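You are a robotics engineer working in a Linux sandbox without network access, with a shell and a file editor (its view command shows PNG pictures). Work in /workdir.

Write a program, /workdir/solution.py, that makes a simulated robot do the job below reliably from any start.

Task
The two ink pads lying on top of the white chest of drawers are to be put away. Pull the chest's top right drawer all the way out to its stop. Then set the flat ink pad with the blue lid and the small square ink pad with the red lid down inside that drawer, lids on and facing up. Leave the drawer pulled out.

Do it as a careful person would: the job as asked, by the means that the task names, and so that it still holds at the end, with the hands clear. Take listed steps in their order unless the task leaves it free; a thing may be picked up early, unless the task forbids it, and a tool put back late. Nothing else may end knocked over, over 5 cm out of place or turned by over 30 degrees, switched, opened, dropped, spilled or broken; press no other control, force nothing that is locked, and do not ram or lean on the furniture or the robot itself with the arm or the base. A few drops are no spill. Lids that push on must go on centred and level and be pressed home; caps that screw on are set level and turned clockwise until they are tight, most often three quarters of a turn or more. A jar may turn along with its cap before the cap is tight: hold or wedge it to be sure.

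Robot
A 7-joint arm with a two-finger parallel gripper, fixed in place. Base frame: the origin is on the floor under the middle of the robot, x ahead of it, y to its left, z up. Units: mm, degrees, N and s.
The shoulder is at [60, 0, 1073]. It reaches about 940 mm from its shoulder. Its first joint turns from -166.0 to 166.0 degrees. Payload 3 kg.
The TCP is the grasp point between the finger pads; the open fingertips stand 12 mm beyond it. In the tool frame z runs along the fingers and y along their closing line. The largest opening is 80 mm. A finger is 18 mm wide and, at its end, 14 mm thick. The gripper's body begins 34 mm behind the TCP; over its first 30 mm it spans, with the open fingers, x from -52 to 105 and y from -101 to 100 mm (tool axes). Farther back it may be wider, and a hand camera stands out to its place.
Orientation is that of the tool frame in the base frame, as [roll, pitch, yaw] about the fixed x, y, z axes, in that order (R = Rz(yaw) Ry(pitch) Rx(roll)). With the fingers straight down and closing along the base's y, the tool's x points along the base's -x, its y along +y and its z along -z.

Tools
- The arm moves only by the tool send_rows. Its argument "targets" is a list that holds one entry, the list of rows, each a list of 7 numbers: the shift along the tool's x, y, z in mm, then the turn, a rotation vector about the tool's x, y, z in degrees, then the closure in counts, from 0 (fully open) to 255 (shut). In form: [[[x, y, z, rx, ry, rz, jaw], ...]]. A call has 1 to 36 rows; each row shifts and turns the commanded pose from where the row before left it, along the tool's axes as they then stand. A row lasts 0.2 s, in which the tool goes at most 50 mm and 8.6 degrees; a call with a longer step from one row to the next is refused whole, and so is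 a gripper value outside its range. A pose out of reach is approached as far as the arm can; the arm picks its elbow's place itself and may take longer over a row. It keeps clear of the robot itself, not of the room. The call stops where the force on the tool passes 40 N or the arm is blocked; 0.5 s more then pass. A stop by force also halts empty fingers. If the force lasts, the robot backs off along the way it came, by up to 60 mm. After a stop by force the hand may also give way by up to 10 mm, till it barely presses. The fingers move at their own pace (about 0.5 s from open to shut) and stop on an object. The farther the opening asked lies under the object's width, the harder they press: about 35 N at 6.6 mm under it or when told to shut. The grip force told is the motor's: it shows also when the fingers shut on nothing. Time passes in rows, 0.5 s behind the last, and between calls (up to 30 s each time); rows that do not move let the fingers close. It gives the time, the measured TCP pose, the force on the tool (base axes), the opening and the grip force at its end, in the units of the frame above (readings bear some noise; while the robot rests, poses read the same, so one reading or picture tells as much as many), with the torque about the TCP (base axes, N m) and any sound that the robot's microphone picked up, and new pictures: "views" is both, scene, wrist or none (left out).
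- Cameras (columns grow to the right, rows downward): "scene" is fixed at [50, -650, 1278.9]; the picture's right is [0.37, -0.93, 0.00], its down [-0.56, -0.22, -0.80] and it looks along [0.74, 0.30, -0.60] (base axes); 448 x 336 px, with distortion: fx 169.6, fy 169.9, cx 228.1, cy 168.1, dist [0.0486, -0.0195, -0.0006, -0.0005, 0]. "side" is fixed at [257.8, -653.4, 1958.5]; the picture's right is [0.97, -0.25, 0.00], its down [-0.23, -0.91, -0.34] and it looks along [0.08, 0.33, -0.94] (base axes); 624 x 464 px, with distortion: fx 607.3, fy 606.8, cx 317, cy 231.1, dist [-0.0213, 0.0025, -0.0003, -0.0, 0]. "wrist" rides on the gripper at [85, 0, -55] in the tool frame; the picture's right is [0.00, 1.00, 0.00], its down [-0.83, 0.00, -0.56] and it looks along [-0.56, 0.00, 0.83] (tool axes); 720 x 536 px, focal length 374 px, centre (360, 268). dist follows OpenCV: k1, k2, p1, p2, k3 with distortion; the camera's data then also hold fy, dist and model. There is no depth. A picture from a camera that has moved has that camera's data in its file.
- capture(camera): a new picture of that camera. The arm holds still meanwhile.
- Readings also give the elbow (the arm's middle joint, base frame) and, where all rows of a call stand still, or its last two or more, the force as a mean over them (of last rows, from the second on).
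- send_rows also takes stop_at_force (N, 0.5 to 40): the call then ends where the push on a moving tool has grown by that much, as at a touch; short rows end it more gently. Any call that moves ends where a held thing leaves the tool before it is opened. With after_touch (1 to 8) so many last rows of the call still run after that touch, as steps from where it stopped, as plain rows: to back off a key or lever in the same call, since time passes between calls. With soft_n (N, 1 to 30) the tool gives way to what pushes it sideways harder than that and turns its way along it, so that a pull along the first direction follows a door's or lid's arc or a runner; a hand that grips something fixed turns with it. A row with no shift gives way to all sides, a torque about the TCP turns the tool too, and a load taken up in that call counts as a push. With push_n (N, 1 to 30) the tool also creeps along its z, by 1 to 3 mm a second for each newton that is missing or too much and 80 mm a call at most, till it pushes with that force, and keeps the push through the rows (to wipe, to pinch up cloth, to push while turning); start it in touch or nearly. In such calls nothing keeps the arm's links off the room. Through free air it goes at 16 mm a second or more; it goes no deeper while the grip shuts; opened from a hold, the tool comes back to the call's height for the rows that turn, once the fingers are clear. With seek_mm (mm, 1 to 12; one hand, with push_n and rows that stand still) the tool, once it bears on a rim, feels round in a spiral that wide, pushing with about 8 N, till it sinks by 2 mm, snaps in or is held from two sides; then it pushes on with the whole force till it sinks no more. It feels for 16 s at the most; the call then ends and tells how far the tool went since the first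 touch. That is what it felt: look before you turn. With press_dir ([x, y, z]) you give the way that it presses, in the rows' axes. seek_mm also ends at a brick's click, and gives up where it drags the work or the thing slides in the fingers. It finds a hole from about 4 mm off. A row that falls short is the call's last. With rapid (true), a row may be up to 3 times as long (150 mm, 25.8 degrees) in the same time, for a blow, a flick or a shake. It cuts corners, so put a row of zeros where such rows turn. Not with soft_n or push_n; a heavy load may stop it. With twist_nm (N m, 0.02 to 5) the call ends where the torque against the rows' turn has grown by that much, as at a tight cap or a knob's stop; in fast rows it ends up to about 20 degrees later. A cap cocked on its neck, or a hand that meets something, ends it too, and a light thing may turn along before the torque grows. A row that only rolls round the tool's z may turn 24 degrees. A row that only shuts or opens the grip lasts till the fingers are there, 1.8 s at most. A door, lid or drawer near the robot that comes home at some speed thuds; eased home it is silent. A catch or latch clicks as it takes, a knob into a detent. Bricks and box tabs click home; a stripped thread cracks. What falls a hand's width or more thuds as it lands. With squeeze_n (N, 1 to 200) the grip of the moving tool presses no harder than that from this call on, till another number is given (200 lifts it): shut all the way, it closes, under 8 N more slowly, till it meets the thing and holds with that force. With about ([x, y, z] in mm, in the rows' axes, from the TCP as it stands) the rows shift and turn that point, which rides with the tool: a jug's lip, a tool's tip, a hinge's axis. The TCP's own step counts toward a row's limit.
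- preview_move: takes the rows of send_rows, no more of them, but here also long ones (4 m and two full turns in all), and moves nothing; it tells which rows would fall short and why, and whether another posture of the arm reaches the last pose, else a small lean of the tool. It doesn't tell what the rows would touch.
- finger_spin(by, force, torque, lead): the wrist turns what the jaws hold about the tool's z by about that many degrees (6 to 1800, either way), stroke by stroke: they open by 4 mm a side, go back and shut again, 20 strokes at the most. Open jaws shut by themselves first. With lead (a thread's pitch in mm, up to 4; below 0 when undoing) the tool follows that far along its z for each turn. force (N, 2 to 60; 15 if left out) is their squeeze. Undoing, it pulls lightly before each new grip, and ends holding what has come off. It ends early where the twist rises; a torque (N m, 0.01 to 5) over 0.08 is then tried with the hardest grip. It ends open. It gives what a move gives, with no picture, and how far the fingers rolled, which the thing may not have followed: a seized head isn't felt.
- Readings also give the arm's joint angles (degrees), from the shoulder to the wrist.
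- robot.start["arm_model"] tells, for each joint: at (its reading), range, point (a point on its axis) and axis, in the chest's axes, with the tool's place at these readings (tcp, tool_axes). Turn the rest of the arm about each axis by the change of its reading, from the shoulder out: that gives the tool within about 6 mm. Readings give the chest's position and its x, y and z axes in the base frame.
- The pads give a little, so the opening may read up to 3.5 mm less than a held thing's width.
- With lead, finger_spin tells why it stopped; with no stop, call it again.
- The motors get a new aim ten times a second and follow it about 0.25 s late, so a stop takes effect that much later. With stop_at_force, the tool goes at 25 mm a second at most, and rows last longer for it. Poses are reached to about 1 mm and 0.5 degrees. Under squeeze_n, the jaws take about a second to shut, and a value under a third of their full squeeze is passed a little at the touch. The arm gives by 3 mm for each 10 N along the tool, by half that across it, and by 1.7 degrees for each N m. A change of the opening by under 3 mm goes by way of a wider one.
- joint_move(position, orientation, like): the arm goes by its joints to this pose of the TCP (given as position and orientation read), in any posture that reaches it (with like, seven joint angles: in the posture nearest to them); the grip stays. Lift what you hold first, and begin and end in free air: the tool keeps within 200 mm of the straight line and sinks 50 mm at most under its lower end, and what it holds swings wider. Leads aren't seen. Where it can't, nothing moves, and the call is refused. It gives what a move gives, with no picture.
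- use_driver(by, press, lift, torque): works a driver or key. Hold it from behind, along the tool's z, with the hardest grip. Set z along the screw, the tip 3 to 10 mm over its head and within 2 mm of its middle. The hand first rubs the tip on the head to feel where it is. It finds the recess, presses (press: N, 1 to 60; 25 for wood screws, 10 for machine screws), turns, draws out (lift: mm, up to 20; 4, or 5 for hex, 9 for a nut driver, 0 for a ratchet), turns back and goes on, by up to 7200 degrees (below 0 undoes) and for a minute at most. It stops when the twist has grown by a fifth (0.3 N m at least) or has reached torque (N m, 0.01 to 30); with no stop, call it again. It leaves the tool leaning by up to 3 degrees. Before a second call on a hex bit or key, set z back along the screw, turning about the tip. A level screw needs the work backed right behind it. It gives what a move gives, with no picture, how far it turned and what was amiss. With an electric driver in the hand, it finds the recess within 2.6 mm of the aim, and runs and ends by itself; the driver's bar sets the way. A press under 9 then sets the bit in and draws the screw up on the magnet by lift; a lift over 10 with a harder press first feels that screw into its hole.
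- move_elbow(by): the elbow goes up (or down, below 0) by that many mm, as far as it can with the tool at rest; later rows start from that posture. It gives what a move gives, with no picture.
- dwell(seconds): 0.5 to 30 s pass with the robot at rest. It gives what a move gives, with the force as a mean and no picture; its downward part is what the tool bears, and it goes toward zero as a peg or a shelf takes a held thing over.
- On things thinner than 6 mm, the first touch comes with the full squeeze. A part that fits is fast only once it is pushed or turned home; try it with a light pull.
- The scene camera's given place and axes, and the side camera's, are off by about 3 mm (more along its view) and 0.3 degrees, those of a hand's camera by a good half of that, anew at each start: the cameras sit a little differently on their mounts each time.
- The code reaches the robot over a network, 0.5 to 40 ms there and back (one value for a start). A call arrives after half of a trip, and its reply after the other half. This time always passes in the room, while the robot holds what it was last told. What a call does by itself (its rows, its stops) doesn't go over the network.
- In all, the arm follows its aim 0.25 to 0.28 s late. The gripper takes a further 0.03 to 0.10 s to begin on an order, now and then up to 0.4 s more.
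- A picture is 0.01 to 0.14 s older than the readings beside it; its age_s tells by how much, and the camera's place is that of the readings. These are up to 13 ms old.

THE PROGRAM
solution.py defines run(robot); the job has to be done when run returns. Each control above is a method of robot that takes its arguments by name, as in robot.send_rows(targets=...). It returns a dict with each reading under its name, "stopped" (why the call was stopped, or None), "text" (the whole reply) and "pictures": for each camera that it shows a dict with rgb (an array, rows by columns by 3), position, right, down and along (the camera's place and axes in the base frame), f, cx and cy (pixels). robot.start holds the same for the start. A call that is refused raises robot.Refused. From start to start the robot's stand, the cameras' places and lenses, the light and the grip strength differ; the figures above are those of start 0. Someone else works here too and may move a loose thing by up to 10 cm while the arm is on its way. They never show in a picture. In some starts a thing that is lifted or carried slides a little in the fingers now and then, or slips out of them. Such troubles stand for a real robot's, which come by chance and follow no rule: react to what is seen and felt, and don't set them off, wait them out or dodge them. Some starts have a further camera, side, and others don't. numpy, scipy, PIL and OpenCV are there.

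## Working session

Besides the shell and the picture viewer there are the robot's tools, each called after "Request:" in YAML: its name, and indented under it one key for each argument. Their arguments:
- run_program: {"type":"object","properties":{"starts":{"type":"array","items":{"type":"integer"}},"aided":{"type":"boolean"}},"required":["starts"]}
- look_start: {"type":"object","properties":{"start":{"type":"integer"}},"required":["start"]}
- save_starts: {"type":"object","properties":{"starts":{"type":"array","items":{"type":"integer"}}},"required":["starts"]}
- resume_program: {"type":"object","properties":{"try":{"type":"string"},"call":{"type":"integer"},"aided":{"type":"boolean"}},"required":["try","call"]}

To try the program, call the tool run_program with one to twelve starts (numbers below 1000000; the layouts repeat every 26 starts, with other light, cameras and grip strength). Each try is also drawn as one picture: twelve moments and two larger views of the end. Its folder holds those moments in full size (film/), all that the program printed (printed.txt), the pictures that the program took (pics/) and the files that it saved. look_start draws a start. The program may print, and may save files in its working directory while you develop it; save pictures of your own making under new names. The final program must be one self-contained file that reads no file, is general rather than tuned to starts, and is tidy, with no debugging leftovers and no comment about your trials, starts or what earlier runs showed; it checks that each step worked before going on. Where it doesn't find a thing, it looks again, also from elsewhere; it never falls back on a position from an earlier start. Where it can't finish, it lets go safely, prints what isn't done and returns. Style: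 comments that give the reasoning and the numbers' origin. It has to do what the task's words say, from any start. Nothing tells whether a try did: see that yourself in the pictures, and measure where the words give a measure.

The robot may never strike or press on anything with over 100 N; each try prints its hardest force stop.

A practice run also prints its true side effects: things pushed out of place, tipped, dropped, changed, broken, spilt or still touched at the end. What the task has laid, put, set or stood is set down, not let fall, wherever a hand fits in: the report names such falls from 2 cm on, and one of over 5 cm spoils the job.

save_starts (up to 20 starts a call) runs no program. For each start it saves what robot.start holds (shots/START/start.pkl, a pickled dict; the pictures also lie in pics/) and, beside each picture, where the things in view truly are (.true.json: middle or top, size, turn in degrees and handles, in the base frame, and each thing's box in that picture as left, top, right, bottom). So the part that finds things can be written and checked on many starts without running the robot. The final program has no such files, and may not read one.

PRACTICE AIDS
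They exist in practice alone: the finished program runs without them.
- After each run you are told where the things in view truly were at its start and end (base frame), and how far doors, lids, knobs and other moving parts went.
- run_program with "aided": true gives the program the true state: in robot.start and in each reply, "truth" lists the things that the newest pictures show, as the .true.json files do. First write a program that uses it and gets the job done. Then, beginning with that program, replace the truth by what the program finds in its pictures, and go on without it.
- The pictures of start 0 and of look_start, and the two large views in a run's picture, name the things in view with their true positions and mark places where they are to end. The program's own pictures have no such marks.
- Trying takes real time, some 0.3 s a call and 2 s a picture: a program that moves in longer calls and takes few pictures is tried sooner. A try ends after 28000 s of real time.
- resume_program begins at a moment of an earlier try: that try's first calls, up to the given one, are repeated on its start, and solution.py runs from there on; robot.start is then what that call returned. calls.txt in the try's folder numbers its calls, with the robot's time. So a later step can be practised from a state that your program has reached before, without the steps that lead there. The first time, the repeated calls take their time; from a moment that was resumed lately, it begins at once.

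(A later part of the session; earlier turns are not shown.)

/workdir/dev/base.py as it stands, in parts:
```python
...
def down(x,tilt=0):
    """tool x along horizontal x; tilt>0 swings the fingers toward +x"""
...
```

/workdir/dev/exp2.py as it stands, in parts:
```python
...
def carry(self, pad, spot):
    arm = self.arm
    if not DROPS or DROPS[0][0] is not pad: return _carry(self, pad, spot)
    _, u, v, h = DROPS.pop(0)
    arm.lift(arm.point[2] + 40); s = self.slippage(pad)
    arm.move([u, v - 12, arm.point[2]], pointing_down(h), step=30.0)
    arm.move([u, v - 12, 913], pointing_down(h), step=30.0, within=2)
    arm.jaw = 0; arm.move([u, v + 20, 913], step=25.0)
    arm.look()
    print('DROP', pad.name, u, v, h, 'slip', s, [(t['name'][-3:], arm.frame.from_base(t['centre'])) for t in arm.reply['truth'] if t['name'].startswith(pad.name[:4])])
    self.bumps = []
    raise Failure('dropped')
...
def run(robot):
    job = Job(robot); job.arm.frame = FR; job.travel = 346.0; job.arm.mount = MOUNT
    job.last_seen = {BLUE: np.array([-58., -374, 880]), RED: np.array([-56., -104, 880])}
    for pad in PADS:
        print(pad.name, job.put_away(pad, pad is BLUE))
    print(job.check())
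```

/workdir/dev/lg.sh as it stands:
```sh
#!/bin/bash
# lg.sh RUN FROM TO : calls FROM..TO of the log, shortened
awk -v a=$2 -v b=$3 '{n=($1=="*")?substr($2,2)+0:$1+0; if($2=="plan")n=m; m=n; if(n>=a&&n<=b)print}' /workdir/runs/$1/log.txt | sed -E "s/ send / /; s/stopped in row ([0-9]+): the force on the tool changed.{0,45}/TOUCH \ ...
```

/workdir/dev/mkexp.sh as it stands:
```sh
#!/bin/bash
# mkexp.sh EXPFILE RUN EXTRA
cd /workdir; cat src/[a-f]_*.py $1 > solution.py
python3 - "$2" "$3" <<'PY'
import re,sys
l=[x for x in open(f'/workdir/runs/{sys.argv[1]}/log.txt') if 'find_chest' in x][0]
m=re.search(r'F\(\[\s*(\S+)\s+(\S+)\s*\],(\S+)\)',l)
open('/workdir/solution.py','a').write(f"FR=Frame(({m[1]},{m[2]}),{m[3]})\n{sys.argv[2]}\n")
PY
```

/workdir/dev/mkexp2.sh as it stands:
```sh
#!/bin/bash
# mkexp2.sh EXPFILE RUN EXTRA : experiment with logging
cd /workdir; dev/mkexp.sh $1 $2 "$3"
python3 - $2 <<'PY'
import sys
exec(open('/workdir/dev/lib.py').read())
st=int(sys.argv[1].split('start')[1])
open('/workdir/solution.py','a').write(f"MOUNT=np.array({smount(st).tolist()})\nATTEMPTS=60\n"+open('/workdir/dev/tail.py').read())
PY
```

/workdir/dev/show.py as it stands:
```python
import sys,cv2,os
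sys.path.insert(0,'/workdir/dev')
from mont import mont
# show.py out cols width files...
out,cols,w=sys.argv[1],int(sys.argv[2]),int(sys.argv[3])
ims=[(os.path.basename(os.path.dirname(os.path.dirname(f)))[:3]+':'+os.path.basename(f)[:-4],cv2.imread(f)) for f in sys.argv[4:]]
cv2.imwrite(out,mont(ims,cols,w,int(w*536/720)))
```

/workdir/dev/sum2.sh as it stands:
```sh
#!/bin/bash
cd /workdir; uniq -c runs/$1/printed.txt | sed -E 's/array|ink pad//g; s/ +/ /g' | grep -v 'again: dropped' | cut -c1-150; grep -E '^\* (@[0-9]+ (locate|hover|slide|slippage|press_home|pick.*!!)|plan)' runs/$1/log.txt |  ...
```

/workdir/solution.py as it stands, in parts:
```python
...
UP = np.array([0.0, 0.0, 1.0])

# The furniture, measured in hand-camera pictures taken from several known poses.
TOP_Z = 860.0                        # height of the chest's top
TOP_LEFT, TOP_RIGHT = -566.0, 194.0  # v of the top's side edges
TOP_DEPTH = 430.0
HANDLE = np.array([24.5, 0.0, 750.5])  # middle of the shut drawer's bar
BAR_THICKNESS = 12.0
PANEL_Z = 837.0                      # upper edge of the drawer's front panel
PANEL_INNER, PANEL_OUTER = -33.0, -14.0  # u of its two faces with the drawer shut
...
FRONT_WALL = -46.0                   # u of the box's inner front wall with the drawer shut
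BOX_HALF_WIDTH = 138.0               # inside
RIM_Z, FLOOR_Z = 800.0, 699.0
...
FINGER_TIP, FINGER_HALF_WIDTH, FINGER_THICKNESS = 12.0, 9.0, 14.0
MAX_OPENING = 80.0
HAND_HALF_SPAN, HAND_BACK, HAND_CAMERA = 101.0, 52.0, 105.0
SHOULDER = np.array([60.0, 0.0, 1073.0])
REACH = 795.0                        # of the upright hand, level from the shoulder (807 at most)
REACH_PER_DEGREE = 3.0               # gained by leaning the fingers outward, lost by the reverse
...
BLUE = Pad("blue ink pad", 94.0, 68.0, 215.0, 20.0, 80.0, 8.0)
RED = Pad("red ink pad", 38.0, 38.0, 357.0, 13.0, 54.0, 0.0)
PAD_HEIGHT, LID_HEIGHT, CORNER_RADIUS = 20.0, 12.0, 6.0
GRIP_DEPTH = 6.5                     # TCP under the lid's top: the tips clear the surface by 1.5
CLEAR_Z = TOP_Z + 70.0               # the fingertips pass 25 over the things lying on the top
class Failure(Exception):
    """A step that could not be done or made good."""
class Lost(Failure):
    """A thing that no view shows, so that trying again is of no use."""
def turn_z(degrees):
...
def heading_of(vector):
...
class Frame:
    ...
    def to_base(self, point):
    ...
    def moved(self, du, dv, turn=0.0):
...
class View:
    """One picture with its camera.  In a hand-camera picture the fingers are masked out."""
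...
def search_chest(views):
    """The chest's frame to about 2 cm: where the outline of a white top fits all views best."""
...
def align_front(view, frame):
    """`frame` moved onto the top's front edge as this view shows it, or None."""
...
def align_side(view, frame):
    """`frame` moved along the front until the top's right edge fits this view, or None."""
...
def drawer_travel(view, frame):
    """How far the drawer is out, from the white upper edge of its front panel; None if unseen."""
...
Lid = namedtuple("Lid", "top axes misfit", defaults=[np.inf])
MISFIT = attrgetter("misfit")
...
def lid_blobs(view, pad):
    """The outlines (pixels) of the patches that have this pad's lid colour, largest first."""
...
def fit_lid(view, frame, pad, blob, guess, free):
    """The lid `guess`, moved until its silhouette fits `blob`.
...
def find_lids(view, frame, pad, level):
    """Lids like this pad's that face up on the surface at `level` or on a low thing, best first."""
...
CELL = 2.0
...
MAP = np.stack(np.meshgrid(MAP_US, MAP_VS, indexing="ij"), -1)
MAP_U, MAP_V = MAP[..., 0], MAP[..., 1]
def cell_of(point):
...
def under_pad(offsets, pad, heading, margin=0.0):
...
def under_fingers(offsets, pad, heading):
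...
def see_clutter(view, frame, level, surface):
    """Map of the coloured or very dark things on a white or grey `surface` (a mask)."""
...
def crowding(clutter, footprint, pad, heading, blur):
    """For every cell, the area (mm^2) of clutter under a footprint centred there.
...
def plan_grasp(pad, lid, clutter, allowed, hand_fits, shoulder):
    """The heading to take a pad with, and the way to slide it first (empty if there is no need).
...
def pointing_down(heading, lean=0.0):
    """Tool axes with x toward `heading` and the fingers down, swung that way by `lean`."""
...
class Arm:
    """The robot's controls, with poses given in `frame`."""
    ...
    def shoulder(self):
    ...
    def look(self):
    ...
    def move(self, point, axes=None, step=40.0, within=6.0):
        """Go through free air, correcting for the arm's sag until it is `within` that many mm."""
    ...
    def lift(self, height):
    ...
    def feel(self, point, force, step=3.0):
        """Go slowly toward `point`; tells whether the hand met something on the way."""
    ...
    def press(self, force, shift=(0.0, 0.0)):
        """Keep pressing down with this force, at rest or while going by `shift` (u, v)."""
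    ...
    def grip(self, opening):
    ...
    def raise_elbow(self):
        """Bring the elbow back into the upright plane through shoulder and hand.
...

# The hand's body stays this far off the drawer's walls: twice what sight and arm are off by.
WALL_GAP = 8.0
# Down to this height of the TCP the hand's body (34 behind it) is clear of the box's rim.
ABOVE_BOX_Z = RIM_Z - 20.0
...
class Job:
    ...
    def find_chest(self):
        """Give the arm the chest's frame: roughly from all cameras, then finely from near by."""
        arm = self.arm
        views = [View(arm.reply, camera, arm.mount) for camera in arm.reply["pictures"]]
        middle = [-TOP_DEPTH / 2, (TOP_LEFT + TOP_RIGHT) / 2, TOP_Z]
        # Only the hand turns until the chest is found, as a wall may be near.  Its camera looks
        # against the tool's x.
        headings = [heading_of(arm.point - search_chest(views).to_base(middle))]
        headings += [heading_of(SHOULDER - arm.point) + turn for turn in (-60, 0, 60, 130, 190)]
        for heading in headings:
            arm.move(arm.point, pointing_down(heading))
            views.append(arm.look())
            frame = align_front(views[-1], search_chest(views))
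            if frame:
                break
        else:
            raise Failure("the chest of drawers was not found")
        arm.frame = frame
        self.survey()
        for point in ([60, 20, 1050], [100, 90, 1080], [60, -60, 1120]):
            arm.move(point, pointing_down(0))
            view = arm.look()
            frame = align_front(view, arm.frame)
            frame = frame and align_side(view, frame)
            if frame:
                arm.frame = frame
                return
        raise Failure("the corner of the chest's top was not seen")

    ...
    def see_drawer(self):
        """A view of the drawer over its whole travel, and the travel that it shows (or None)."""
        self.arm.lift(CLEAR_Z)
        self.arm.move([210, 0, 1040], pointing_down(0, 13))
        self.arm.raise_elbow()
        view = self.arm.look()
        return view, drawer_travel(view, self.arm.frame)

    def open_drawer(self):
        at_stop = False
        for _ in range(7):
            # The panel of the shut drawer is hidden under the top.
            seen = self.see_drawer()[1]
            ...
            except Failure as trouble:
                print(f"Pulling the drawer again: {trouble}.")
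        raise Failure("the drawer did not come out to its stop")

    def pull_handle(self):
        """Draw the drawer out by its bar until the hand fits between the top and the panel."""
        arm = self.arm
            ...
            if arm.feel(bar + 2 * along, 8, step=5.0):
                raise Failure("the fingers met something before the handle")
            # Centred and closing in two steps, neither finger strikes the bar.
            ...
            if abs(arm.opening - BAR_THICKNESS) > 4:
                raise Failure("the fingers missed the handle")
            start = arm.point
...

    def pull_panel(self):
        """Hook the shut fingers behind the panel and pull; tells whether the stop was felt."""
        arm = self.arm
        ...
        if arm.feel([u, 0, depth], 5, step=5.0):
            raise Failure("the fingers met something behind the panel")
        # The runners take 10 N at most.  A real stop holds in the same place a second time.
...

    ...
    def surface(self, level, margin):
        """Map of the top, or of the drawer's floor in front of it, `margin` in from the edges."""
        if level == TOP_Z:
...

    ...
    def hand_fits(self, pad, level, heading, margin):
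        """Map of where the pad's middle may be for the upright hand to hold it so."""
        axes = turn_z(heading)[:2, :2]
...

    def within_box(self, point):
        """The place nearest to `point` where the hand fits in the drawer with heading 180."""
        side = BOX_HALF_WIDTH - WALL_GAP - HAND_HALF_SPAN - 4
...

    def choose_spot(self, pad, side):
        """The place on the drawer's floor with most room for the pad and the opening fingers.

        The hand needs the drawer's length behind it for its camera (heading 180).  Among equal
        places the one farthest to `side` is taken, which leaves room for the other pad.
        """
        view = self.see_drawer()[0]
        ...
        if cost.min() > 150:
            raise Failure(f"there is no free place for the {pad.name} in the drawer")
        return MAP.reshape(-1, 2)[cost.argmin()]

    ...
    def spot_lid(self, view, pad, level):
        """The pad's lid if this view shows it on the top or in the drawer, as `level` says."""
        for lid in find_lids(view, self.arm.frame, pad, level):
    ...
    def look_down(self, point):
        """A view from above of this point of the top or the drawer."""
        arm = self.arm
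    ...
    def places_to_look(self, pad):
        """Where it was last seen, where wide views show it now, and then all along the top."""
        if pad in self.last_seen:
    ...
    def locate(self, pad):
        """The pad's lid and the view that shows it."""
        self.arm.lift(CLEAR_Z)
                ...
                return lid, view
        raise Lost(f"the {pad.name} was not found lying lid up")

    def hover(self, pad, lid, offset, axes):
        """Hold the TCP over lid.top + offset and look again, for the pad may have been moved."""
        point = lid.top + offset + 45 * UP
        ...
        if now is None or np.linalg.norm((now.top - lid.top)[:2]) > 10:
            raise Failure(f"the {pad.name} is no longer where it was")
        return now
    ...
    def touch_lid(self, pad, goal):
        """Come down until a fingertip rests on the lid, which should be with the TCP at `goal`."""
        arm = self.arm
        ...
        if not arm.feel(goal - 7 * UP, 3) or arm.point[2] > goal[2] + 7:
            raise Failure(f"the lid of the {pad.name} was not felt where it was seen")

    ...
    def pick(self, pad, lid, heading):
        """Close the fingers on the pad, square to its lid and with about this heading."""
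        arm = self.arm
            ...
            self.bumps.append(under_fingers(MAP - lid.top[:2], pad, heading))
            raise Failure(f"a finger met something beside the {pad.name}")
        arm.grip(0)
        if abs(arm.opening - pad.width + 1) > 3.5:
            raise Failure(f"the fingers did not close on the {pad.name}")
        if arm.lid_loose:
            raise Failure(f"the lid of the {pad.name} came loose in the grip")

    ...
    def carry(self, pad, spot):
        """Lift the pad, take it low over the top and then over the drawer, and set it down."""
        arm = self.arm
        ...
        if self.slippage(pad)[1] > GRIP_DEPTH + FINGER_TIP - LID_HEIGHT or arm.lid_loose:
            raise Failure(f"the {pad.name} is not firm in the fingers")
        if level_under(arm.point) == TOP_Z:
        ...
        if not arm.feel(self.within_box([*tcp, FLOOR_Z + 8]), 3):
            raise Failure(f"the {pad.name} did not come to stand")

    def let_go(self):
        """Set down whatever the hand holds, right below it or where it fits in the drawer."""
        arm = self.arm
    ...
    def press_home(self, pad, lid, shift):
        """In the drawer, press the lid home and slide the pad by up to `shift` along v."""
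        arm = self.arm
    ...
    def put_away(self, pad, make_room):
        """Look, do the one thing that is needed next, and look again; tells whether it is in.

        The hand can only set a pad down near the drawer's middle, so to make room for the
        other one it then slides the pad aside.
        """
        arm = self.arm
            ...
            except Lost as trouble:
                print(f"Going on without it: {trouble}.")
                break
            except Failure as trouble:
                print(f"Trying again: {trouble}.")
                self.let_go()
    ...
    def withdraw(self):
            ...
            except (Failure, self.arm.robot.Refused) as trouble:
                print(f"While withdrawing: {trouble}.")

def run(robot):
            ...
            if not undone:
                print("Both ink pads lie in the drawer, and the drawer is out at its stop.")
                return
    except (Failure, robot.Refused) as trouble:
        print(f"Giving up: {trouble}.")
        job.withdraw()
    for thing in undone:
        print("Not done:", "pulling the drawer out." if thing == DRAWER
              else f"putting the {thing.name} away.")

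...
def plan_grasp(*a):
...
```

```bash
cd /workdir; dev/sum2.sh 018_start17 | tail -22; F=($(ls runs/018_start17/pics/*wrist.png)); echo ${#F[@]}; python3 dev/show.py dev/v.png 4 400 ${F[@]:4:2} ${F[@]:7:1} ${F[@]:14:5}
```

```text
 1 blue True
 1 Trying again: a finger met something beside the red .
 1 red True
 1 []

@3 locate( blu) -> (([ -55.4 -374.9 880. ],90.1,tilt 0.0) ) @5 hover -> ([ -55.8 -375.5 880. ],90.1,tilt 0.0) @11 slide -> None 
@16 locate( red) -> (([ -52.6 -105.3 880. ],0.1,tilt 0.0) ) @18 hover -> ([ -52.5 -105.3 880. ],0.3,tilt 0.0) @23 slide -> None 
@28 locate( blu) -> (([-103.1 -383.8 880. ],90.4,tilt 0.0) ) plan -> (90.4 ([ -56. -384.] [ -34. -362.] [ -32. -292.] [ -24. -284.])) @30 hover -> ([-104. -384.1 880. ],90.3,tilt 0.0) @37 slide -> None 
@42 locate( blu) -> (([ -23.4 -285. 880. ],90.0,tilt 0.0) ) plan -> (90.0 ()) @46 hover -> ([ -23.7 -285.9 880. ],90.2,tilt 0.0) @54 slippage( blu) -> [-0.6 0.2] @59 slippage( blu) -> [-1. -0.2] 
@65 locate( blu) -> (([235.4 -24.5 719. ],0.4,tilt 0.0) ) @72 press_home -> None 
@77 locate( blu) -> (([235.1 -73.1 719. ],0.6,tilt 0.0) ) 
@80 locate( red) -> (([-118.7 -65.6 880. ],90.5,tilt 0.0) ) plan -> (180.5 ([-62. -66.])) @82 hover -> ([-118.7 -65.6 880. ],-179.5,tilt 0.0) @86 slide -> None 
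@91 locate( red) -> (([-61.9 -65.4 880. ],0.2,tilt 0.0) ) plan -> (180.2 ()) @95 hover -> ([-62. -65.9 880. ],0.3,tilt 0.0) @98 pick !! a finger met something beside the red ink pad 
@102 locate( red) -> (([-61.9 -65.6 880. ],0.2,tilt 0.0) ) plan -> (90.2 ()) @106 hover -> ([-62.1 -66.7 880. ],0.3,tilt 0.0) @113 slippage( red) -> [0. 0.] @118 slippage( red) -> [0. 0.] 
@125 locate( red) -> (([219.5 22.9 719. ],179.7,tilt 0.0) ) @130 press_home -> None 
@135 locate( red) -> (([218.8 23.4 719. ],-0.2,tilt 0.0) ) 
27
```

View /workdir/dev/v.png

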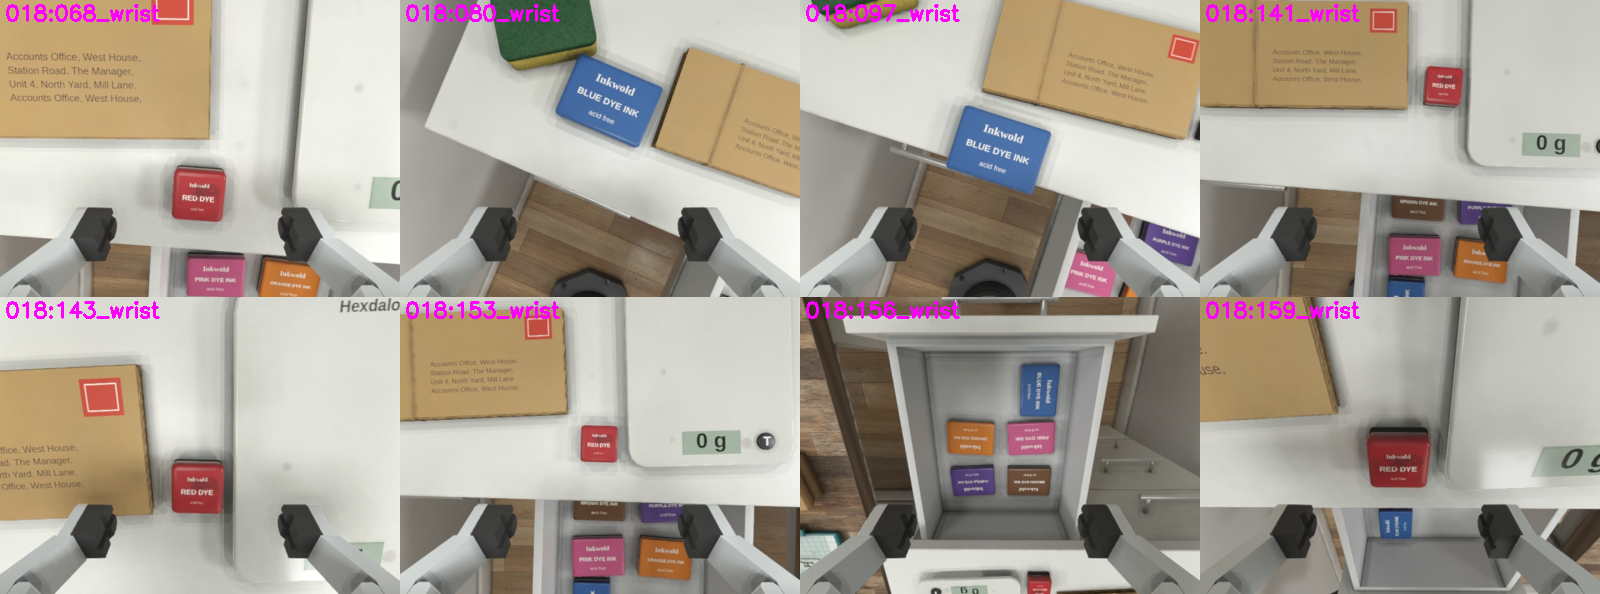

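```bash
cd /workdir; cat > src/f_job.py <<'EOF'
# ---------------------------------------------------------------------------------- the job

# The hand's body stays this far off the drawer's walls: twice what sight and arm are off by.
WALL_GAP = 8.0
# Down to this height of the TCP the hand's body (34 behind it) is clear of the box's rim.
ABOVE_BOX_Z = RIM_Z - 20.0
# From this travel on, the leaning hand fits between the top's edge and the drawer's panel.
PANEL_IN_REACH = 125.0
# A touch is six times the force reading's noise.  A lid snaps home under 12 N.  Under 5 N a
# rubber fingertip holds on a lid better than the pad does on the furniture.
TOUCH, PRESS_HOME, PRESS_TO_SLIDE = 3.0, 12.0, 5.0
# A pad that gives no trouble takes 3 to 5 rounds of looking and acting.
ROUNDS_PER_PAD = 16
DRAWER = "drawer"


def level_under(point):
    return TOP_Z if point[0] < 0 else FLOOR_Z


def lies_flat(lid):
    return lid.top[2] < level_under(lid.top) + PAD_HEIGHT + 1


class Job:
    def __init__(self, robot):
        self.arm = Arm(robot)
        self.travel = 0.0         # how far the drawer is out
        self.seen_at_stop = 0.0   # the travel that the camera showed with the drawer at its stop
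        self.last_seen = {}       # pad -> the middle of its lid
        self.bumps = []           # maps of where the fingers met something unseen

    # The chest and its drawer

    def find_chest(self):
        """Give the arm the chest's frame: roughly from all cameras, then finely from near by."""
        arm = self.arm
        views = [View(arm.reply, camera, arm.mount) for camera in arm.reply["pictures"]]
        middle = [-TOP_DEPTH / 2, (TOP_LEFT + TOP_RIGHT) / 2, TOP_Z]
        # Only the hand turns until the chest is found, as a wall may be near.  Its camera looks
        # against the tool's x.
        headings = [heading_of(arm.point - search_chest(views).to_base(middle))]
        headings += [heading_of(SHOULDER - arm.point) + turn for turn in (-60, 0, 60, 130, 190)]
        for heading in headings:
            arm.move(arm.point, pointing_down(heading))
            views.append(arm.look())
            frame = align_front(views[-1], search_chest(views))
            if frame:
                break
        else:
            raise Failure("the chest of drawers was not found")
        arm.frame = frame
        self.survey()
        # Each of these places has the top's front right corner in view from 25 to 35 cm.
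        for point in ([60, 20, 1050], [100, 90, 1080], [60, -60, 1120]):
            arm.move(point, pointing_down(0))
            view = arm.look()
            frame = align_front(view, arm.frame)
            frame = frame and align_side(view, frame)
            if frame:
                arm.frame = frame
                return
        raise Failure("the corner of the chest's top was not seen")

    def survey(self):
        """Look from where the whole top fits in the picture, and note where the pads lie."""
        arm = self.arm
        arm.lift(CLEAR_Z)
        arm.move([150, (TOP_LEFT + TOP_RIGHT) / 2, 1170], pointing_down(0))
        view = arm.look()
        if not self.travel:
            arm.frame = align_front(view, arm.frame) or arm.frame
        for pad in (BLUE, RED):
            self.spot_lid(view, pad, TOP_Z)

    def see_drawer(self):
        """A view of the drawer over its whole travel, and the travel that it shows (or None)."""
        self.arm.lift(CLEAR_Z)
        self.arm.move([210, 0, 1040], pointing_down(0, 13))
        self.arm.raise_elbow()
        view = self.arm.look()
        return view, drawer_travel(view, self.arm.frame)

    def open_drawer(self):
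        """Look and pull by turns, until the drawer is seen to stay where its stop was felt."""
        at_stop = False
        for _ in range(7):
            seen = self.see_drawer()[1]
            # Sight and touch agree to half a centimetre.
            if at_stop and seen and seen > self.travel - 10:
                self.seen_at_stop = seen
                return
            # The panel of a drawer that is nearly shut is hidden under the top.
            self.travel = seen or self.travel
            try:
                if self.travel < PANEL_IN_REACH:
                    self.pull_handle()
                else:
                    at_stop = self.pull_panel()
            except Failure as trouble:
                print(f"Pulling the drawer again: {trouble}.")
        raise Failure("the drawer did not come out to its stop")

    def pull_handle(self):
        """Draw the drawer out by its bar until the hand fits between the top and the panel."""
        arm = self.arm
        # The jaws close from above and below.  The hand comes 30 degrees from the side away
        # from the shoulder and 10 from above, which leaves the wrist room in front of the base.
        side = 1 if arm.shoulder[1] < 0 else -1
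        level = turn_z(30 * side) @ [[0, 0, -1], [-side, 0, 0], [0, side, 0]]
        axes = Rotation.from_euler("y", -10, degrees=True).as_matrix() @ level
        bar, along = HANDLE + [self.travel, 0, 0], axes[:, 2]
        arm.grip(MAX_OPENING)
        # The hand tips over while it is above the top's level and its half span in front of it.
        arm.move([bar[0] + 120, 0, 950], pointing_down(0))
        arm.move([bar[0] + 90, 30 * side, 900], axes)
        arm.move(bar - 50 * along, axes, within=2.0)
        try:
            if arm.feel(bar + 2 * along, 8, step=5.0):
                raise Failure("the fingers met something before the handle")
            # Centred and closing in two steps, neither finger strikes the bar.
            arm.move(bar + 2 * along, axes, within=1.0)
            arm.grip(BAR_THICKNESS + 8)
            arm.grip(0)
            if abs(arm.opening - BAR_THICKNESS) > 4:
                raise Failure("the fingers missed the handle")
            start = arm.point
            arm.feel(start + [PANEL_IN_REACH + 15 - self.travel, 0, 0], 30, step=5.0)
            self.travel += arm.point[0] - start[0]
        finally:
            arm.grip(MAX_OPENING)
            arm.move(arm.point - 35 * along, step=20.0)
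            arm.move([arm.point[0] + 10, 20 * side, 950])

    def pull_panel(self):
        """Hook the shut fingers behind the panel and pull; tells whether the stop was felt."""
        arm = self.arm
        # Leaning the fingers toward the robot keeps the wrist away from the shoulder.
        axes = pointing_down(0, 12)
        tip = (axes @ [FINGER_HALF_WIDTH, 0, FINGER_TIP])[0]
        depth = PANEL_Z - 12                 # the fingertips stay above the rim of the box
        u = self.travel + PANEL_INNER - tip - 10
        arm.grip(0)
        arm.move([u, 0, PANEL_Z + 55], axes, within=2.0)
        if arm.feel([u, 0, depth], 5, step=5.0):
            raise Failure("the fingers met something behind the panel")
        # The runners take 10 N at most.  A real stop holds in the same place a second time.
        # No drawer comes out as far as the chest is deep.
        at_stop = False
        for _ in range(4):
            held = arm.feel([TOP_DEPTH + PANEL_INNER - 40, 0, depth], 20, step=8.0)
            before, self.travel = self.travel, arm.point[0] + tip - PANEL_INNER
            arm.move(arm.point - [10, 0, 0])
            at_stop = held and self.travel < before + 3
            if at_stop or not held:
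                break
        arm.grip(MAX_OPENING)
        return at_stop

    # Where pads and hand may be

    def surface(self, level, margin):
        """Map of the top, or of the drawer's floor in front of it, `margin` in from the edges."""
        if level == TOP_Z:
            us, vs = (-TOP_DEPTH, 0.0), (TOP_LEFT, TOP_RIGHT)
        else:
            us, vs = (0.0, self.travel + FRONT_WALL), (-BOX_HALF_WIDTH, BOX_HALF_WIDTH)
        return ((us[0] + margin <= MAP_U) & (MAP_U <= us[1] - margin)
                & (vs[0] + margin <= MAP_V) & (MAP_V <= vs[1] - margin))

    def clutter(self, view, level):
        return see_clutter(view, self.arm.frame, level, self.surface(level, 4.0))

    def hand_fits(self, pad, level, heading, margin):
        """Map of where the pad's middle may be for the upright hand to hold it so."""
        axes = turn_z(heading)[:2, :2]
        tcp = MAP + pad.offset * axes[:, 0]
        corners = [axes @ (x, y) for x in (-HAND_BACK, HAND_CAMERA)
                   for y in (-HAND_HALF_SPAN, HAND_HALF_SPAN)]
        low, high = tcp + np.min(corners, axis=0), tcp + np.max(corners, axis=0)
        if level == TOP_Z:
            # A wall stands beyond the top's left edge.
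            reached = np.linalg.norm(tcp - self.arm.shoulder[:2], axis=-1) < REACH - margin
            return reached & (low[..., 1] > TOP_LEFT + margin)
        # The hand is down in the box then, and its camera has to clear the top's edge.
        side = BOX_HALF_WIDTH - WALL_GAP - margin
        front = self.travel + FRONT_WALL - WALL_GAP - margin
        return ((low[..., 0] > 30) & (high[..., 0] < front)
                & (low[..., 1] > -side) & (high[..., 1] < side))

    def within_box(self, point):
        """The place nearest to `point` where the hand fits in the drawer with heading 180."""
        side = BOX_HALF_WIDTH - WALL_GAP - HAND_HALF_SPAN - 4
        front = self.travel + FRONT_WALL - WALL_GAP - HAND_BACK
        return np.clip(point, [30 + HAND_CAMERA, -side, FLOOR_Z], [front, side, np.inf])

    def choose_spot(self, pad, side):
        """The place on the drawer's floor with most room for the pad and the opening fingers.

        The hand needs the drawer's length behind it for its camera (heading 180).  Among equal
        places the one farthest to `side` is taken, which leaves room for the other pad.
        """
        view = self.see_drawer()[0]
        taken = self.clutter(view, FLOOR_Z) | ~self.surface(FLOOR_Z, 0.0)
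        cost = sum(crowding(taken, shape, pad, 180.0, 5.0) for shape in (under_pad, under_fingers))
        cost = np.where(self.hand_fits(pad, FLOOR_Z, 180.0, 4.0), cost - side * MAP_V / 20, np.inf)
        # Through the blur, a neighbour that all but touches the pad makes about 150 mm^2.
        if cost.min() > 150:
            raise Failure(f"there is no free place for the {pad.name} in the drawer")
        return MAP.reshape(-1, 2)[cost.argmin()]

    def room_beside(self, pad, lid, view, side):
        """How far the pad can slide toward this side of the drawer, with 30 to spare."""
        yaw = heading_of(lid.axes[:, 0])
        taken = self.clutter(view, FLOOR_Z) & ~under_pad(MAP - lid.top[:2], pad, yaw, margin=10.0)
        in_the_way = crowding(taken | ~self.surface(FLOOR_Z, 0.0), under_pad, pad, yaw, 2.0)
        free = 0.0
        while (in_the_way[cell_of(lid.top + [0, side * (free + 30), 0])] < 60
               and free < BOX_HALF_WIDTH):
            free += CELL
        # A finger's breadth is not worth a slide.
        return free if free >= FINGER_THICKNESS else 0.0

    # Finding a pad

    def spot_lid(self, view, pad, level):
        """The pad's lid if this view shows it on the top or in the drawer, as `level` says."""
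        for lid in find_lids(view, self.arm.frame, pad, level):
            if self.surface(level, 0.0)[cell_of(lid.top)]:
                self.last_seen[pad] = lid.top
                return lid
        return None

    def look_down(self, point):
        """A view from above of this point of the top or the drawer."""
        arm = self.arm
        arm.lift(CLEAR_Z)
        if level_under(point) == FLOOR_Z:
            arm.move(self.within_box([point[0] - 20, 0, CLEAR_Z]), pointing_down(180))
        else:
            # A lean of 34 degrees points the camera straight down and puts it 40 beyond the TCP.
            outward = (point - arm.shoulder)[:2]
            distance = np.linalg.norm(outward)
            tcp = arm.shoulder[:2] + outward * min(distance - 40, REACH + 40) / distance
            arm.move([*tcp, TOP_Z + 140], pointing_down(heading_of(outward), 34))
        return arm.look()

    def places_to_look(self, pad):
        """Where it was last seen, where wide views show it now, and then all along the top."""
        if pad in self.last_seen:
            yield self.last_seen.pop(pad)
        if self.spot_lid(self.see_drawer()[0], pad, FLOOR_Z) is None:
            self.survey()
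        if pad in self.last_seen:
            yield self.last_seen.pop(pad)
        for v in (-100, -350, 100):          # each view from above spans about 400
            yield np.array([-100, v, TOP_Z])

    def locate(self, pad):
        """The pad's lid and the view that shows it."""
        self.arm.lift(CLEAR_Z)
        self.arm.grip(MAX_OPENING)
        for point in self.places_to_look(pad):
            view = self.look_down(point)
            lid = self.spot_lid(view, pad, level_under(point))
            if lid:
                return lid, view
        raise Lost(f"the {pad.name} was not found lying lid up")

    def hover(self, pad, lid, offset, axes):
        """Hold the TCP over lid.top + offset and look again, for the pad may have been moved."""
        point = lid.top + offset + 45 * UP   # from here the fingers do not hide the lid yet
        if level_under(point) == FLOOR_Z:
            self.arm.move([*point[:2], CLEAR_Z], axes)
        self.arm.move([*point[:2], max(point[2], ABOVE_BOX_Z)], axes, within=3.0)
        now = self.spot_lid(self.arm.look(), pad, level_under(lid.top))
        if now is None or np.linalg.norm((now.top - lid.top)[:2]) > 10:
            raise Failure(f"the {pad.name} is no longer where it was")
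        return now

    # Handling a pad

    def touch_lid(self, pad, goal):
        """Come down until a fingertip rests on the lid, which should be with the TCP at `goal`."""
        arm = self.arm
        arm.move([*goal[:2], max(goal[2] + 12, ABOVE_BOX_Z)], step=20.0, within=1.5)
        # A lid without its pad would be 8 lower.
        if not arm.feel(goal - 7 * UP, TOUCH) or arm.point[2] > goal[2] + 7:
            raise Failure(f"the lid of the {pad.name} was not felt where it was seen")

    def slide(self, pad, lid, way):
        """On the top, press a loose lid home and draw the pad along `way` under the fingertips."""
        arm = self.arm
        outward = (lid.top - arm.shoulder)[:2]
        lean = np.clip((np.linalg.norm(outward) - REACH + 20) / REACH_PER_DEGREE, 0, 40)
        axes = pointing_down(heading_of(outward), lean)
        # Leaning fingers touch with the edge of their tips.
        offset = -axes @ [-FINGER_HALF_WIDTH * min(lean / 5, 1), 0, FINGER_TIP]
        lid = self.hover(pad, lid, offset, axes)
        arm.grip(0)
        self.touch_lid(pad, lid.top + offset)
        if arm.lid_loose:
            arm.press(PRESS_HOME)
            arm.lid_loose = False
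        for point in way:
            arm.press(PRESS_TO_SLIDE, point + offset[:2] - arm.point[:2])
        self.last_seen[pad] = arm.point - offset

    def pick(self, pad, lid, heading):
        """Close the fingers on the pad, square to its lid and with about this heading."""
        arm = self.arm
        lid = self.hover(pad, lid, pad.offset * turn_z(heading)[:, 0], pointing_down(heading))
        axes = lid.axes @ pointing_down(90 * round((heading - heading_of(lid.axes[:, 0])) / 90))
        goal, along = lid.top + axes @ [pad.offset, 0, GRIP_DEPTH], axes[:, 2]
        arm.grip(pad.opening)
        # The hand goes by touch from where its tips are 7 over the lid.
        arm.move(goal - max(26, ABOVE_BOX_Z - goal[2]) * along, axes, step=20.0, within=1.0)
        # Under the lid only 8 mm of the body show, so the tips go right down to the surface,
        # and then just clear of it, for they would jam on it in closing.  Beside a tilted pad
        # the lower finger meets the surface earlier.
        if not arm.feel(goal + 5 * along, TOUCH):
            arm.move(goal, within=1.5)
        elif (goal - arm.point) @ along < (3 if lies_flat(lid) else 6):
            arm.move(arm.point - 1.5 * along)
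        else:
            self.bumps.append(under_fingers(MAP - lid.top[:2], pad, heading))
            raise Failure(f"a finger met something beside the {pad.name}")
        arm.grip(0)
        # The fingers' rubber gives, so the opening reads a little under the pad's width.
        if abs(arm.opening - pad.width + 1) > 3.5:
            raise Failure(f"the fingers did not close on the {pad.name}")
        if arm.lid_loose:
            raise Failure(f"the lid of the {pad.name} came loose in the grip")

    def slippage(self, pad):
        """How far the pad is seen to have slid in the fingers, along the tool's x and z."""
        arm = self.arm
        view = arm.look()
        gripped = Lid(arm.point - arm.axes @ [pad.offset, 0, GRIP_DEPTH], arm.axes * [1, -1, -1])
        fits = [fit_lid(view, arm.frame, pad, blob, gripped, [0, 2])
                for blob in lid_blobs(view, pad)]
        lid = min((lid for lid in fits if lid.misfit < 2), key=MISFIT, default=gripped)
        return (arm.axes.T @ (lid.top - gripped.top))[[0, 2]]

    def carry(self, pad, spot):
        """Lift the pad, take it low over the top and then over the drawer, and set it down."""
        arm = self.arm
        height = arm.point[2] + 2 * PAD_HEIGHT   # it passes 20 over the other pad
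        tcp = spot - [pad.offset, 0]
        arm.lift(height)
        # The fingertips have to reach past the lid, or they hold nothing but that.
        if self.slippage(pad)[1] > GRIP_DEPTH + FINGER_TIP - LID_HEIGHT or arm.lid_loose:
            raise Failure(f"the {pad.name} is not firm in the fingers")
        if level_under(arm.point) == TOP_Z:
            # The pad stays wholly over the top, near its front edge, until it is wholly
            # between the drawer's sides; so it is never over the bare floor.
            lane, gate = -(BLUE.width / 2 + 12), BOX_HALF_WIDTH - BLUE.length / 2 - 12
            upright = pointing_down(heading_of(arm.axes[:, 0]))
            for v in (arm.point[1], np.clip(arm.point[1], -gate, gate)):
                arm.move([lane, v, height], upright, step=30.0)
            arm.move([*tcp, height], pointing_down(180), step=30.0)
        arm.move([*tcp, ABOVE_BOX_Z], pointing_down(180), step=30.0, within=1.5)
        tcp[0] += self.slippage(pad)[0]
        if not arm.feel(self.within_box([*tcp, FLOOR_Z + 8]), TOUCH):
            raise Failure(f"the {pad.name} did not come to stand")
        if arm.holding:
            arm.grip(pad.opening)

    def let_go(self):
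        """Set down whatever the hand holds, right below it or where it fits in the drawer."""
        arm = self.arm
        if not arm.holding:
            return
        if level_under(arm.point) == FLOOR_Z:
            arm.move(self.within_box(arm.point), pointing_down(180), step=20.0)
        arm.feel([*arm.point[:2], level_under(arm.point) + 8], TOUCH)
        arm.grip(min(arm.opening + 16, MAX_OPENING))

    def press_home(self, pad, lid, shift):
        """In the drawer, press the lid home and slide the pad by up to `shift` along v."""
        arm = self.arm
        # One finger of the open hand gets farther to the side than the hand's middle can.
        finger = (MAX_OPENING + FINGER_THICKNESS) / 2
        goal = self.within_box(lid.top + [0, -np.sign(shift) * finger, FINGER_TIP])
        aside = abs(goal[1] - lid.top[1])
        if aside > finger + pad.width / 3 or abs(goal[0] - lid.top[0]) > pad.width / 3:
            return                           # no finger gets near the lid's middle
        arm.move([*goal[:2], CLEAR_Z], pointing_down(180))
        arm.grip(np.clip(2 * aside - FINGER_THICKNESS, 0, MAX_OPENING))
        self.touch_lid(pad, goal)
        arm.press(PRESS_HOME)
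        arm.lid_loose = False
        if shift:
            arm.press(PRESS_TO_SLIDE, (self.within_box(goal + [0, shift, 0]) - goal)[:2])

    def fetch(self, pad, lid, view, side):
        """Bring a pad into the drawer, or first slide it to where the hand can take it."""
        arm = self.arm
        level = level_under(lid.top)
        # What a pad is propped on is lower than the fingertips go, unless they find otherwise.
        clutter = self.clutter(view, level) & bool(lies_flat(lid) or self.bumps)
        clutter = np.any([clutter, *self.bumps], axis=0)
        # With its middle 24 from the edge, even the blue pad has five sixths on the top.
        heading, way = plan_grasp(pad, lid, clutter, self.surface(TOP_Z, 24.0),
                                  partial(self.hand_fits, pad, level), arm.shoulder)
        if level == TOP_Z and (way or arm.lid_loose):
            self.slide(pad, lid, way)
            return
        spot = self.choose_spot(pad, side)
        self.pick(pad, lid, heading)
        try:
            self.carry(pad, spot)
        finally:
            self.last_seen[pad] = arm.point

    def put_away(self, pad, make_room):
        """Look, do the one thing that is needed next, and look again; tells whether it is in.

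        The hand can only set a pad down near the drawer's middle, so to make room for the
        other one it then slides the pad aside.
        """
        side = -1 if pad is BLUE else 1
        self.bumps, presses = [], 0
        for _ in range(ROUNDS_PER_PAD):
            try:
                lid, view = self.locate(pad)
                if level_under(lid.top) == TOP_Z or not lies_flat(lid):
                    self.fetch(pad, lid, view, side)
                    continue
                shift = side * self.room_beside(pad, lid, view, side) if make_room else 0.0
                if presses >= (3 if shift else 1):
                    return True
                self.press_home(pad, lid, shift)
                presses += 1
            except Lost as trouble:
                print(f"Going on without it: {trouble}.")
                break
            except Failure as trouble:
                print(f"Trying again: {trouble}.")
                self.let_go()
        return False

    # The whole job

    def check(self):
        """What a last look shows to be undone.  Two looks at the drawer agree to 1 mm."""
        view, seen = self.see_drawer()
        undone = [pad for pad in (BLUE, RED) if not self.spot_lid(view, pad, FLOOR_Z)]
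        return undone if seen and seen > self.seen_at_stop - 3 else [DRAWER] + undone

    def withdraw(self):
        """Leave nothing in the fingers, and the hand clear of everything."""
        for step in (self.let_go, partial(self.arm.lift, CLEAR_Z)):
            try:
                step()
            except (Failure, self.arm.robot.Refused) as trouble:
                print(f"While withdrawing: {trouble}.")


def run(robot):
    job = Job(robot)
    undone = [DRAWER, BLUE, RED]
    try:
        job.find_chest()
        for _ in range(2):
            if DRAWER in undone:
                job.open_drawer()
                undone.remove(DRAWER)
            for pad in list(undone):
                if job.put_away(pad, make_room=len(undone) > 1):
                    undone.remove(pad)
            undone += [thing for thing in job.check() if thing not in undone]
            if not undone:
                print("Both ink pads lie in the drawer, and the drawer is out at its stop.")
                return
    except (Failure, robot.Refused) as trouble:
        print(f"Giving up: {trouble}.")
        job.withdraw()
    for thing in undone:
        task = "pulling the drawer out" if thing == DRAWER else f"putting the {thing.name} away"
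        print(f"Not done: {task}.")
EOF
awk 'length>100{print FILENAME": "FNR}' src/*.py
python3 - <<'EOF'
p='/workdir/dev/exp2.py'; s=open(p).read()
s=s.replace("job.travel = 346.0;","job.travel = 346.0; job.seen_at_stop = 344.0;")
s=s.replace("""    arm.lift(arm.point[2] + 40); s = self.slippage(pad)
""","""    arm.lift(arm.point[2] + 40); s = self.slippage(pad)
    if u > 0:
        arm.move([-46, -80, 913], step=30.0); arm.move([u, v, 913], pointing_down(h), step=30.0); arm.move([u, v, 790], within=2)
        arm.feel([u, v, 710], 3); arm.grip(pad.opening); raise Failure('dropped')
""")
open(p,'w').write(s)
EOF
dev/mkexp2.sh dev/exp2.py 015_start16 "PADS=[BLUE,RED]
DROPS=[(BLUE,140,-20,180),(RED,140,22,180),(RED,170,22,180)]"; sed -i 's/^ATTEMPTS=60//' solution.py
```

```text
src/e_arm.py: 57
```

Request:
resume_program:
  try: "015_start16"
  call: 35
  aided: true

```text
start 16: the program ran to its end; ended at 348 s after 153 calls; force stops 1, the hardest at 40 N; side effects: none; picture: runs/019_start16/film.png
truly, at the start (base frame, mm): top right craft chest drawer middle [490.0, -680.0, 735.0], slid to 0.0 (shut 0.0, open 343.0); blue ink pad middle [681.0, -341.0, 867.0], turned -135.0 degrees; red ink cube middle [488.0, -530.0, 867.0], turned -135.0 degrees; red ink cube lid middle [488.0, -530.0, 874.0], turned -135.0 degrees; blue ink pad lid middle [681.0, -341.0, 874.0], turned -135.0 degrees; bundle of envelopes middle [629.0, -516.0, 867.0], turned -131.0 degrees
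truly, at the end (base frame, mm): top right craft chest drawer middle [248.0, -437.0, 735.0], slid to 342.9 (shut 0.0, open 343.0); blue ink pad middle [255.0, -346.0, 707.0], turned -45.0 degrees; top right craft chest drawer inside top [288.0, -477.0, 699.0], turned -135.0 degrees; red ink cube middle [191.0, -415.0, 707.0], turned 135.0 degrees; red ink cube lid middle [192.0, -416.0, 713.0], turned 135.0 degrees; blue ink pad lid middle [255.0, -346.0, 713.0], turned -45.0 degrees; orange ink pad lid middle [236.0, -510.0, 713.0], turned -138.0 degrees; pink ink pad lid middle [322.0, -424.0, 713.0], turned -132.0 degrees; kitchen scale tare button middle [352.0, -690.0, 879.0], slid to -0.0 (shut 0.0, open 2.0); orange ink pad middle [236.0, -510.0, 707.0], turned -138.0 degrees; pink ink pad middle [322.0, -424.0, 707.0], turned -132.0 degrees; purple ink pad lid middle [306.0, -580.0, 713.0], turned -132.0 degrees; brown ink pad lid middle [392.0, -493.0, 713.0], turned -135.0 degrees; purple ink pad middle [306.0, -580.0, 707.0], turned -132.0 degrees; brown ink pad middle [392.0, -493.0, 707.0], turned -135.0 degrees; kitchen scale middle [453.0, -707.0, 869.0], turned -132.0 degrees
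truly, parts that move: top right craft chest drawer slides from 0 (shut) to 343 (open) mm: 0 at the start, 0 to 343 on the way, 342.9 at the end; kitchen scale tare button slides from 0 (shut) to 2 (open) mm: -0 at the start, -0 to -0 on the way, -0 at the end; top left craft chest drawer slides from 0 (shut) to 343 (open) mm: 0 at the start, 0 to 0 on the way, 0 at the end; second left craft chest drawer slides from 0 (shut) to 343 (open) mm: 0 at the start, 0 to 0 on the way, 0 at the end; second right craft chest drawer slides from 0 (shut) to 343 (open) mm: 0 at the start, 0 to 0 on the way, 0 at the end
Trying again: dropped.
blue ink pad True
Trying again: dropped.
Trying again: a move was stopped: stopped in row 4: the force on the tool passed its limit at 40 N (the readings are from after the stop); the commanded pose is now the measured one.
red ink pad True
[]
```

```bash
cd /workdir; dev/sum2.sh 019_start16 | tail -12; n=$(grep -E '^[0-9]+ .*passed its limit' runs/019_start16/log.txt | cut -d' ' -f1); dev/lg.sh 019_start16 $((n-8)) $((n+12)) 's/ e\[[^]]*\]//; s/ \[(blue|red lid)[^]]*\]\]//g' | grep -v '^\*' | cut -c1-180
```

```text
 1 []

@3 locate( blu) -> (([ -59.2 -373.7 880. ],90.2,tilt 0.0) ) plan -> (90.2 ()) @7 hover -> ([ -59.1 -373.9 880. ],90.2,tilt 0.0) @15 slippage( blu) -> [-0.4 -0.3] 
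@24 locate( blu) -> (([148.3 -20.3 740.3],0.2,tilt 1.8) ) plan -> (180.2 ()) @31 hover -> ([148.7 -20. 739.7],0.2,tilt 2.3) @38 slippage( blu) -> [0.2 1.2] @40 slippage( blu) -> [0.2 0.9] 
@47 locate( blu) -> (([241.4 23.5 719. ],179.7,tilt 0.0) ) @53 press_home -> None 
@58 locate( blu) -> (([239.7 -24.7 719. ],-0.0,tilt 0.0) ) @64 press_home -> None 
@69 locate( blu) -> (([239.5 -70.5 719. ],-179.8,tilt 0.0) ) 
@74 locate( red) -> (([ -55.9 -103.4 880. ],89.3,tilt 0.0) ) plan -> (179.3 ()) @78 hover -> ([ -55.6 -103.4 880. ],179.9,tilt 0.0) @85 slippage( red) -> [0. 0.] 
@94 locate( red) -> (([139.3 20.1 744.8],0.7,tilt 14.1) ) plan -> (270.7 ()) @101 hover -> ([139.5 20.5 740.7],0.3,tilt 4.6) @109 slippage( red) -> [0. 0.] 
@117 locate( red) -> (([135.6 -1.3 745.1],90.1,tilt 6.5) ) plan -> (180.1 ()) @124 hover -> ([135.9 -0.9 741.1],-179.3,tilt 4.0) @131 slippage( red) -> [0. 0.] @133 slippage( red) -> [0. 0.] 
@139 locate( red) -> (([236.2 23.3 719. ],0.0,tilt 0.0) ) @145 press_home -> None 
@150 locate( red) -> (([235.5 24. 719. ],0.1,tilt 0.0) ) 
102 1 t253.5 p[140.5 19.8 789.2] F[0.7, 0.0, 0.5] op 54.1 q[-67 26 0 132 1 22 66] [red [139.3 21.1 726. ]]
103 1 t254.2 p[137.8 22.8 779.6] F[-0.4, -0.1, 0.0] op 54.1 q[-72 28 4 129 5 25 62] [red [139.3 21.1 726. ]]
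104 1 t255.0 p[139.4 23.6 779.7] F[-0.1, 0.0, -1.0] op 54.1 q[-72 28 4 130 6 25 61] [red [139.3 21.1 726. ]]
105 17 {'stop_at_force': 3.0} t259.1 p[138.9 20.7 732.1] F[0.9, -0.4, 0.2] op 54.1 q[-72 35 4 128 6 20 60] TOUCH 17 blue [239.4 -69.7 707. ]] [red [139.3 21.1 726. ]]
106 1 t259.9 p[139.6 20. 733.2] F[-1.1, 0.1, 0.0] op 54.1 q[-72 35 4 128 6 20 60] [red [139.3 21.1 726. ]]
107 1 t261.3 p[139.6 20. 733.3] F[0.0, 1.0, 0.1] op 37.7 q[-72 35 4 128 6 20 60] [red [139.3 21.1 727. ]]
108 2 t262.2 p[139.1 19.4 773.3] F[-1.1, 0.4, -0.4] op 37.7 q[-71 29 3 130 7 24 60] [red [139.3 19.7 766. ]]
109 1 look t262.9 p[138.9 19.6 773.2] F[0.3, -0.6, -0.6] op 37.7 q[-71 29 3 130 7 24 60] [red [138.6 20.4 766. ]]
110 9 t264.2 p[101.3 -0.3 802.4] F[-0.9, 0.5, -0.6] op 37.7 q[-67 28 3 125 6 30 64] stopped in row 4: the force on the tool passed its limit at 40 N (the readings are from af pop [
111 35 t271.8 p[135.7 -0.8 802.7] F[-0.9, 0.1, 0.3] op 37.7 q[-115 35 46 130 -48 34 -166] [red [137.1 -0.8 796. ]]
112 32 {'stop_at_force': 3.0} t277.2 p[135.8 -0.1 734.2] F[0.1, 0.7, 0.2] op 37.7 q[-107 44 36 125 -57 30 -161] TOUCH 24 blue [239.4 -69.7 707. ]] [red [137.8 -0.1 728. ]]
113 1 t278.2 p[135.8 -0.2 734.2] F[0.3, 0.4, -0.7] op 53.9 q[-107 44 36 125 -57 30 -161] snap [red [137.8 -0.1 726. ]]
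114 8 t280.3 p[136.8 -0.6 931. ] F[-0.8, 0.3, 0.4] op 53.9 q[-134 18 69 132 -25 44 -182] [red [137.8 -0.1 726. ]]
115 1 t281.2 p[136.3 -1.2 930.9] F[-0.5, -0.2, -0.4] op 79.6 q[-134 18 69 132 -25 44 -182] [red [137.8 -0.1 726. ]]
116 1 t282.0 p[134.9 -0.3 929.8] F[-0.5, 0.1, -0.1] op 79.6 q[-133 19 68 132 -26 44 -182] [red [137.8 -0.1 726. ]]
117 1 look t282.7 p[135. -0.1 929.9] F[-0.8, -0.5, -0.8] op 79.6 q[-133 19 68 132 -26 44 -182] [red [137.8 -0.1 726. ]]
118 1 t284.0 p[135. -0.1 929.9] F[0.2, -0.5, 0.8] op 79.6 q[-133 19 68 132 -26 44 -182] [red [137.8 -0.1 726. ]]
119 25 t289.6 p[ 210.6 1. 1040.4] F[-0.1, -0.1, -0.4] op 79.6 q[-149 -37 74 129 29 77 -48] [red [137.8 -0.1 726. ]]
120 join t292.1 p[ 210.7 1.1 1040.4] F[-0.1, -0.1, 1.0] op 79.6 q[-86 -9 19 131 -2 69 -22] [red [137.8 -0.1 726. ]]
121 1 look t292.8 p[ 210.7 1. 1040.6] F[-0.5, 0.5, -0.6] op 79.6 q[-86 -9 19 131 -2 69 -22] [red [137.8 -0.1 726. ]]
122 25 t298.7 p[135.8 -1.4 929.6] F[-0.9, 0.5, 0.0] op 79.6 q[ -73 7 8 133 -2 40 -199] [red [137.8 -0.1 726. ]]
```

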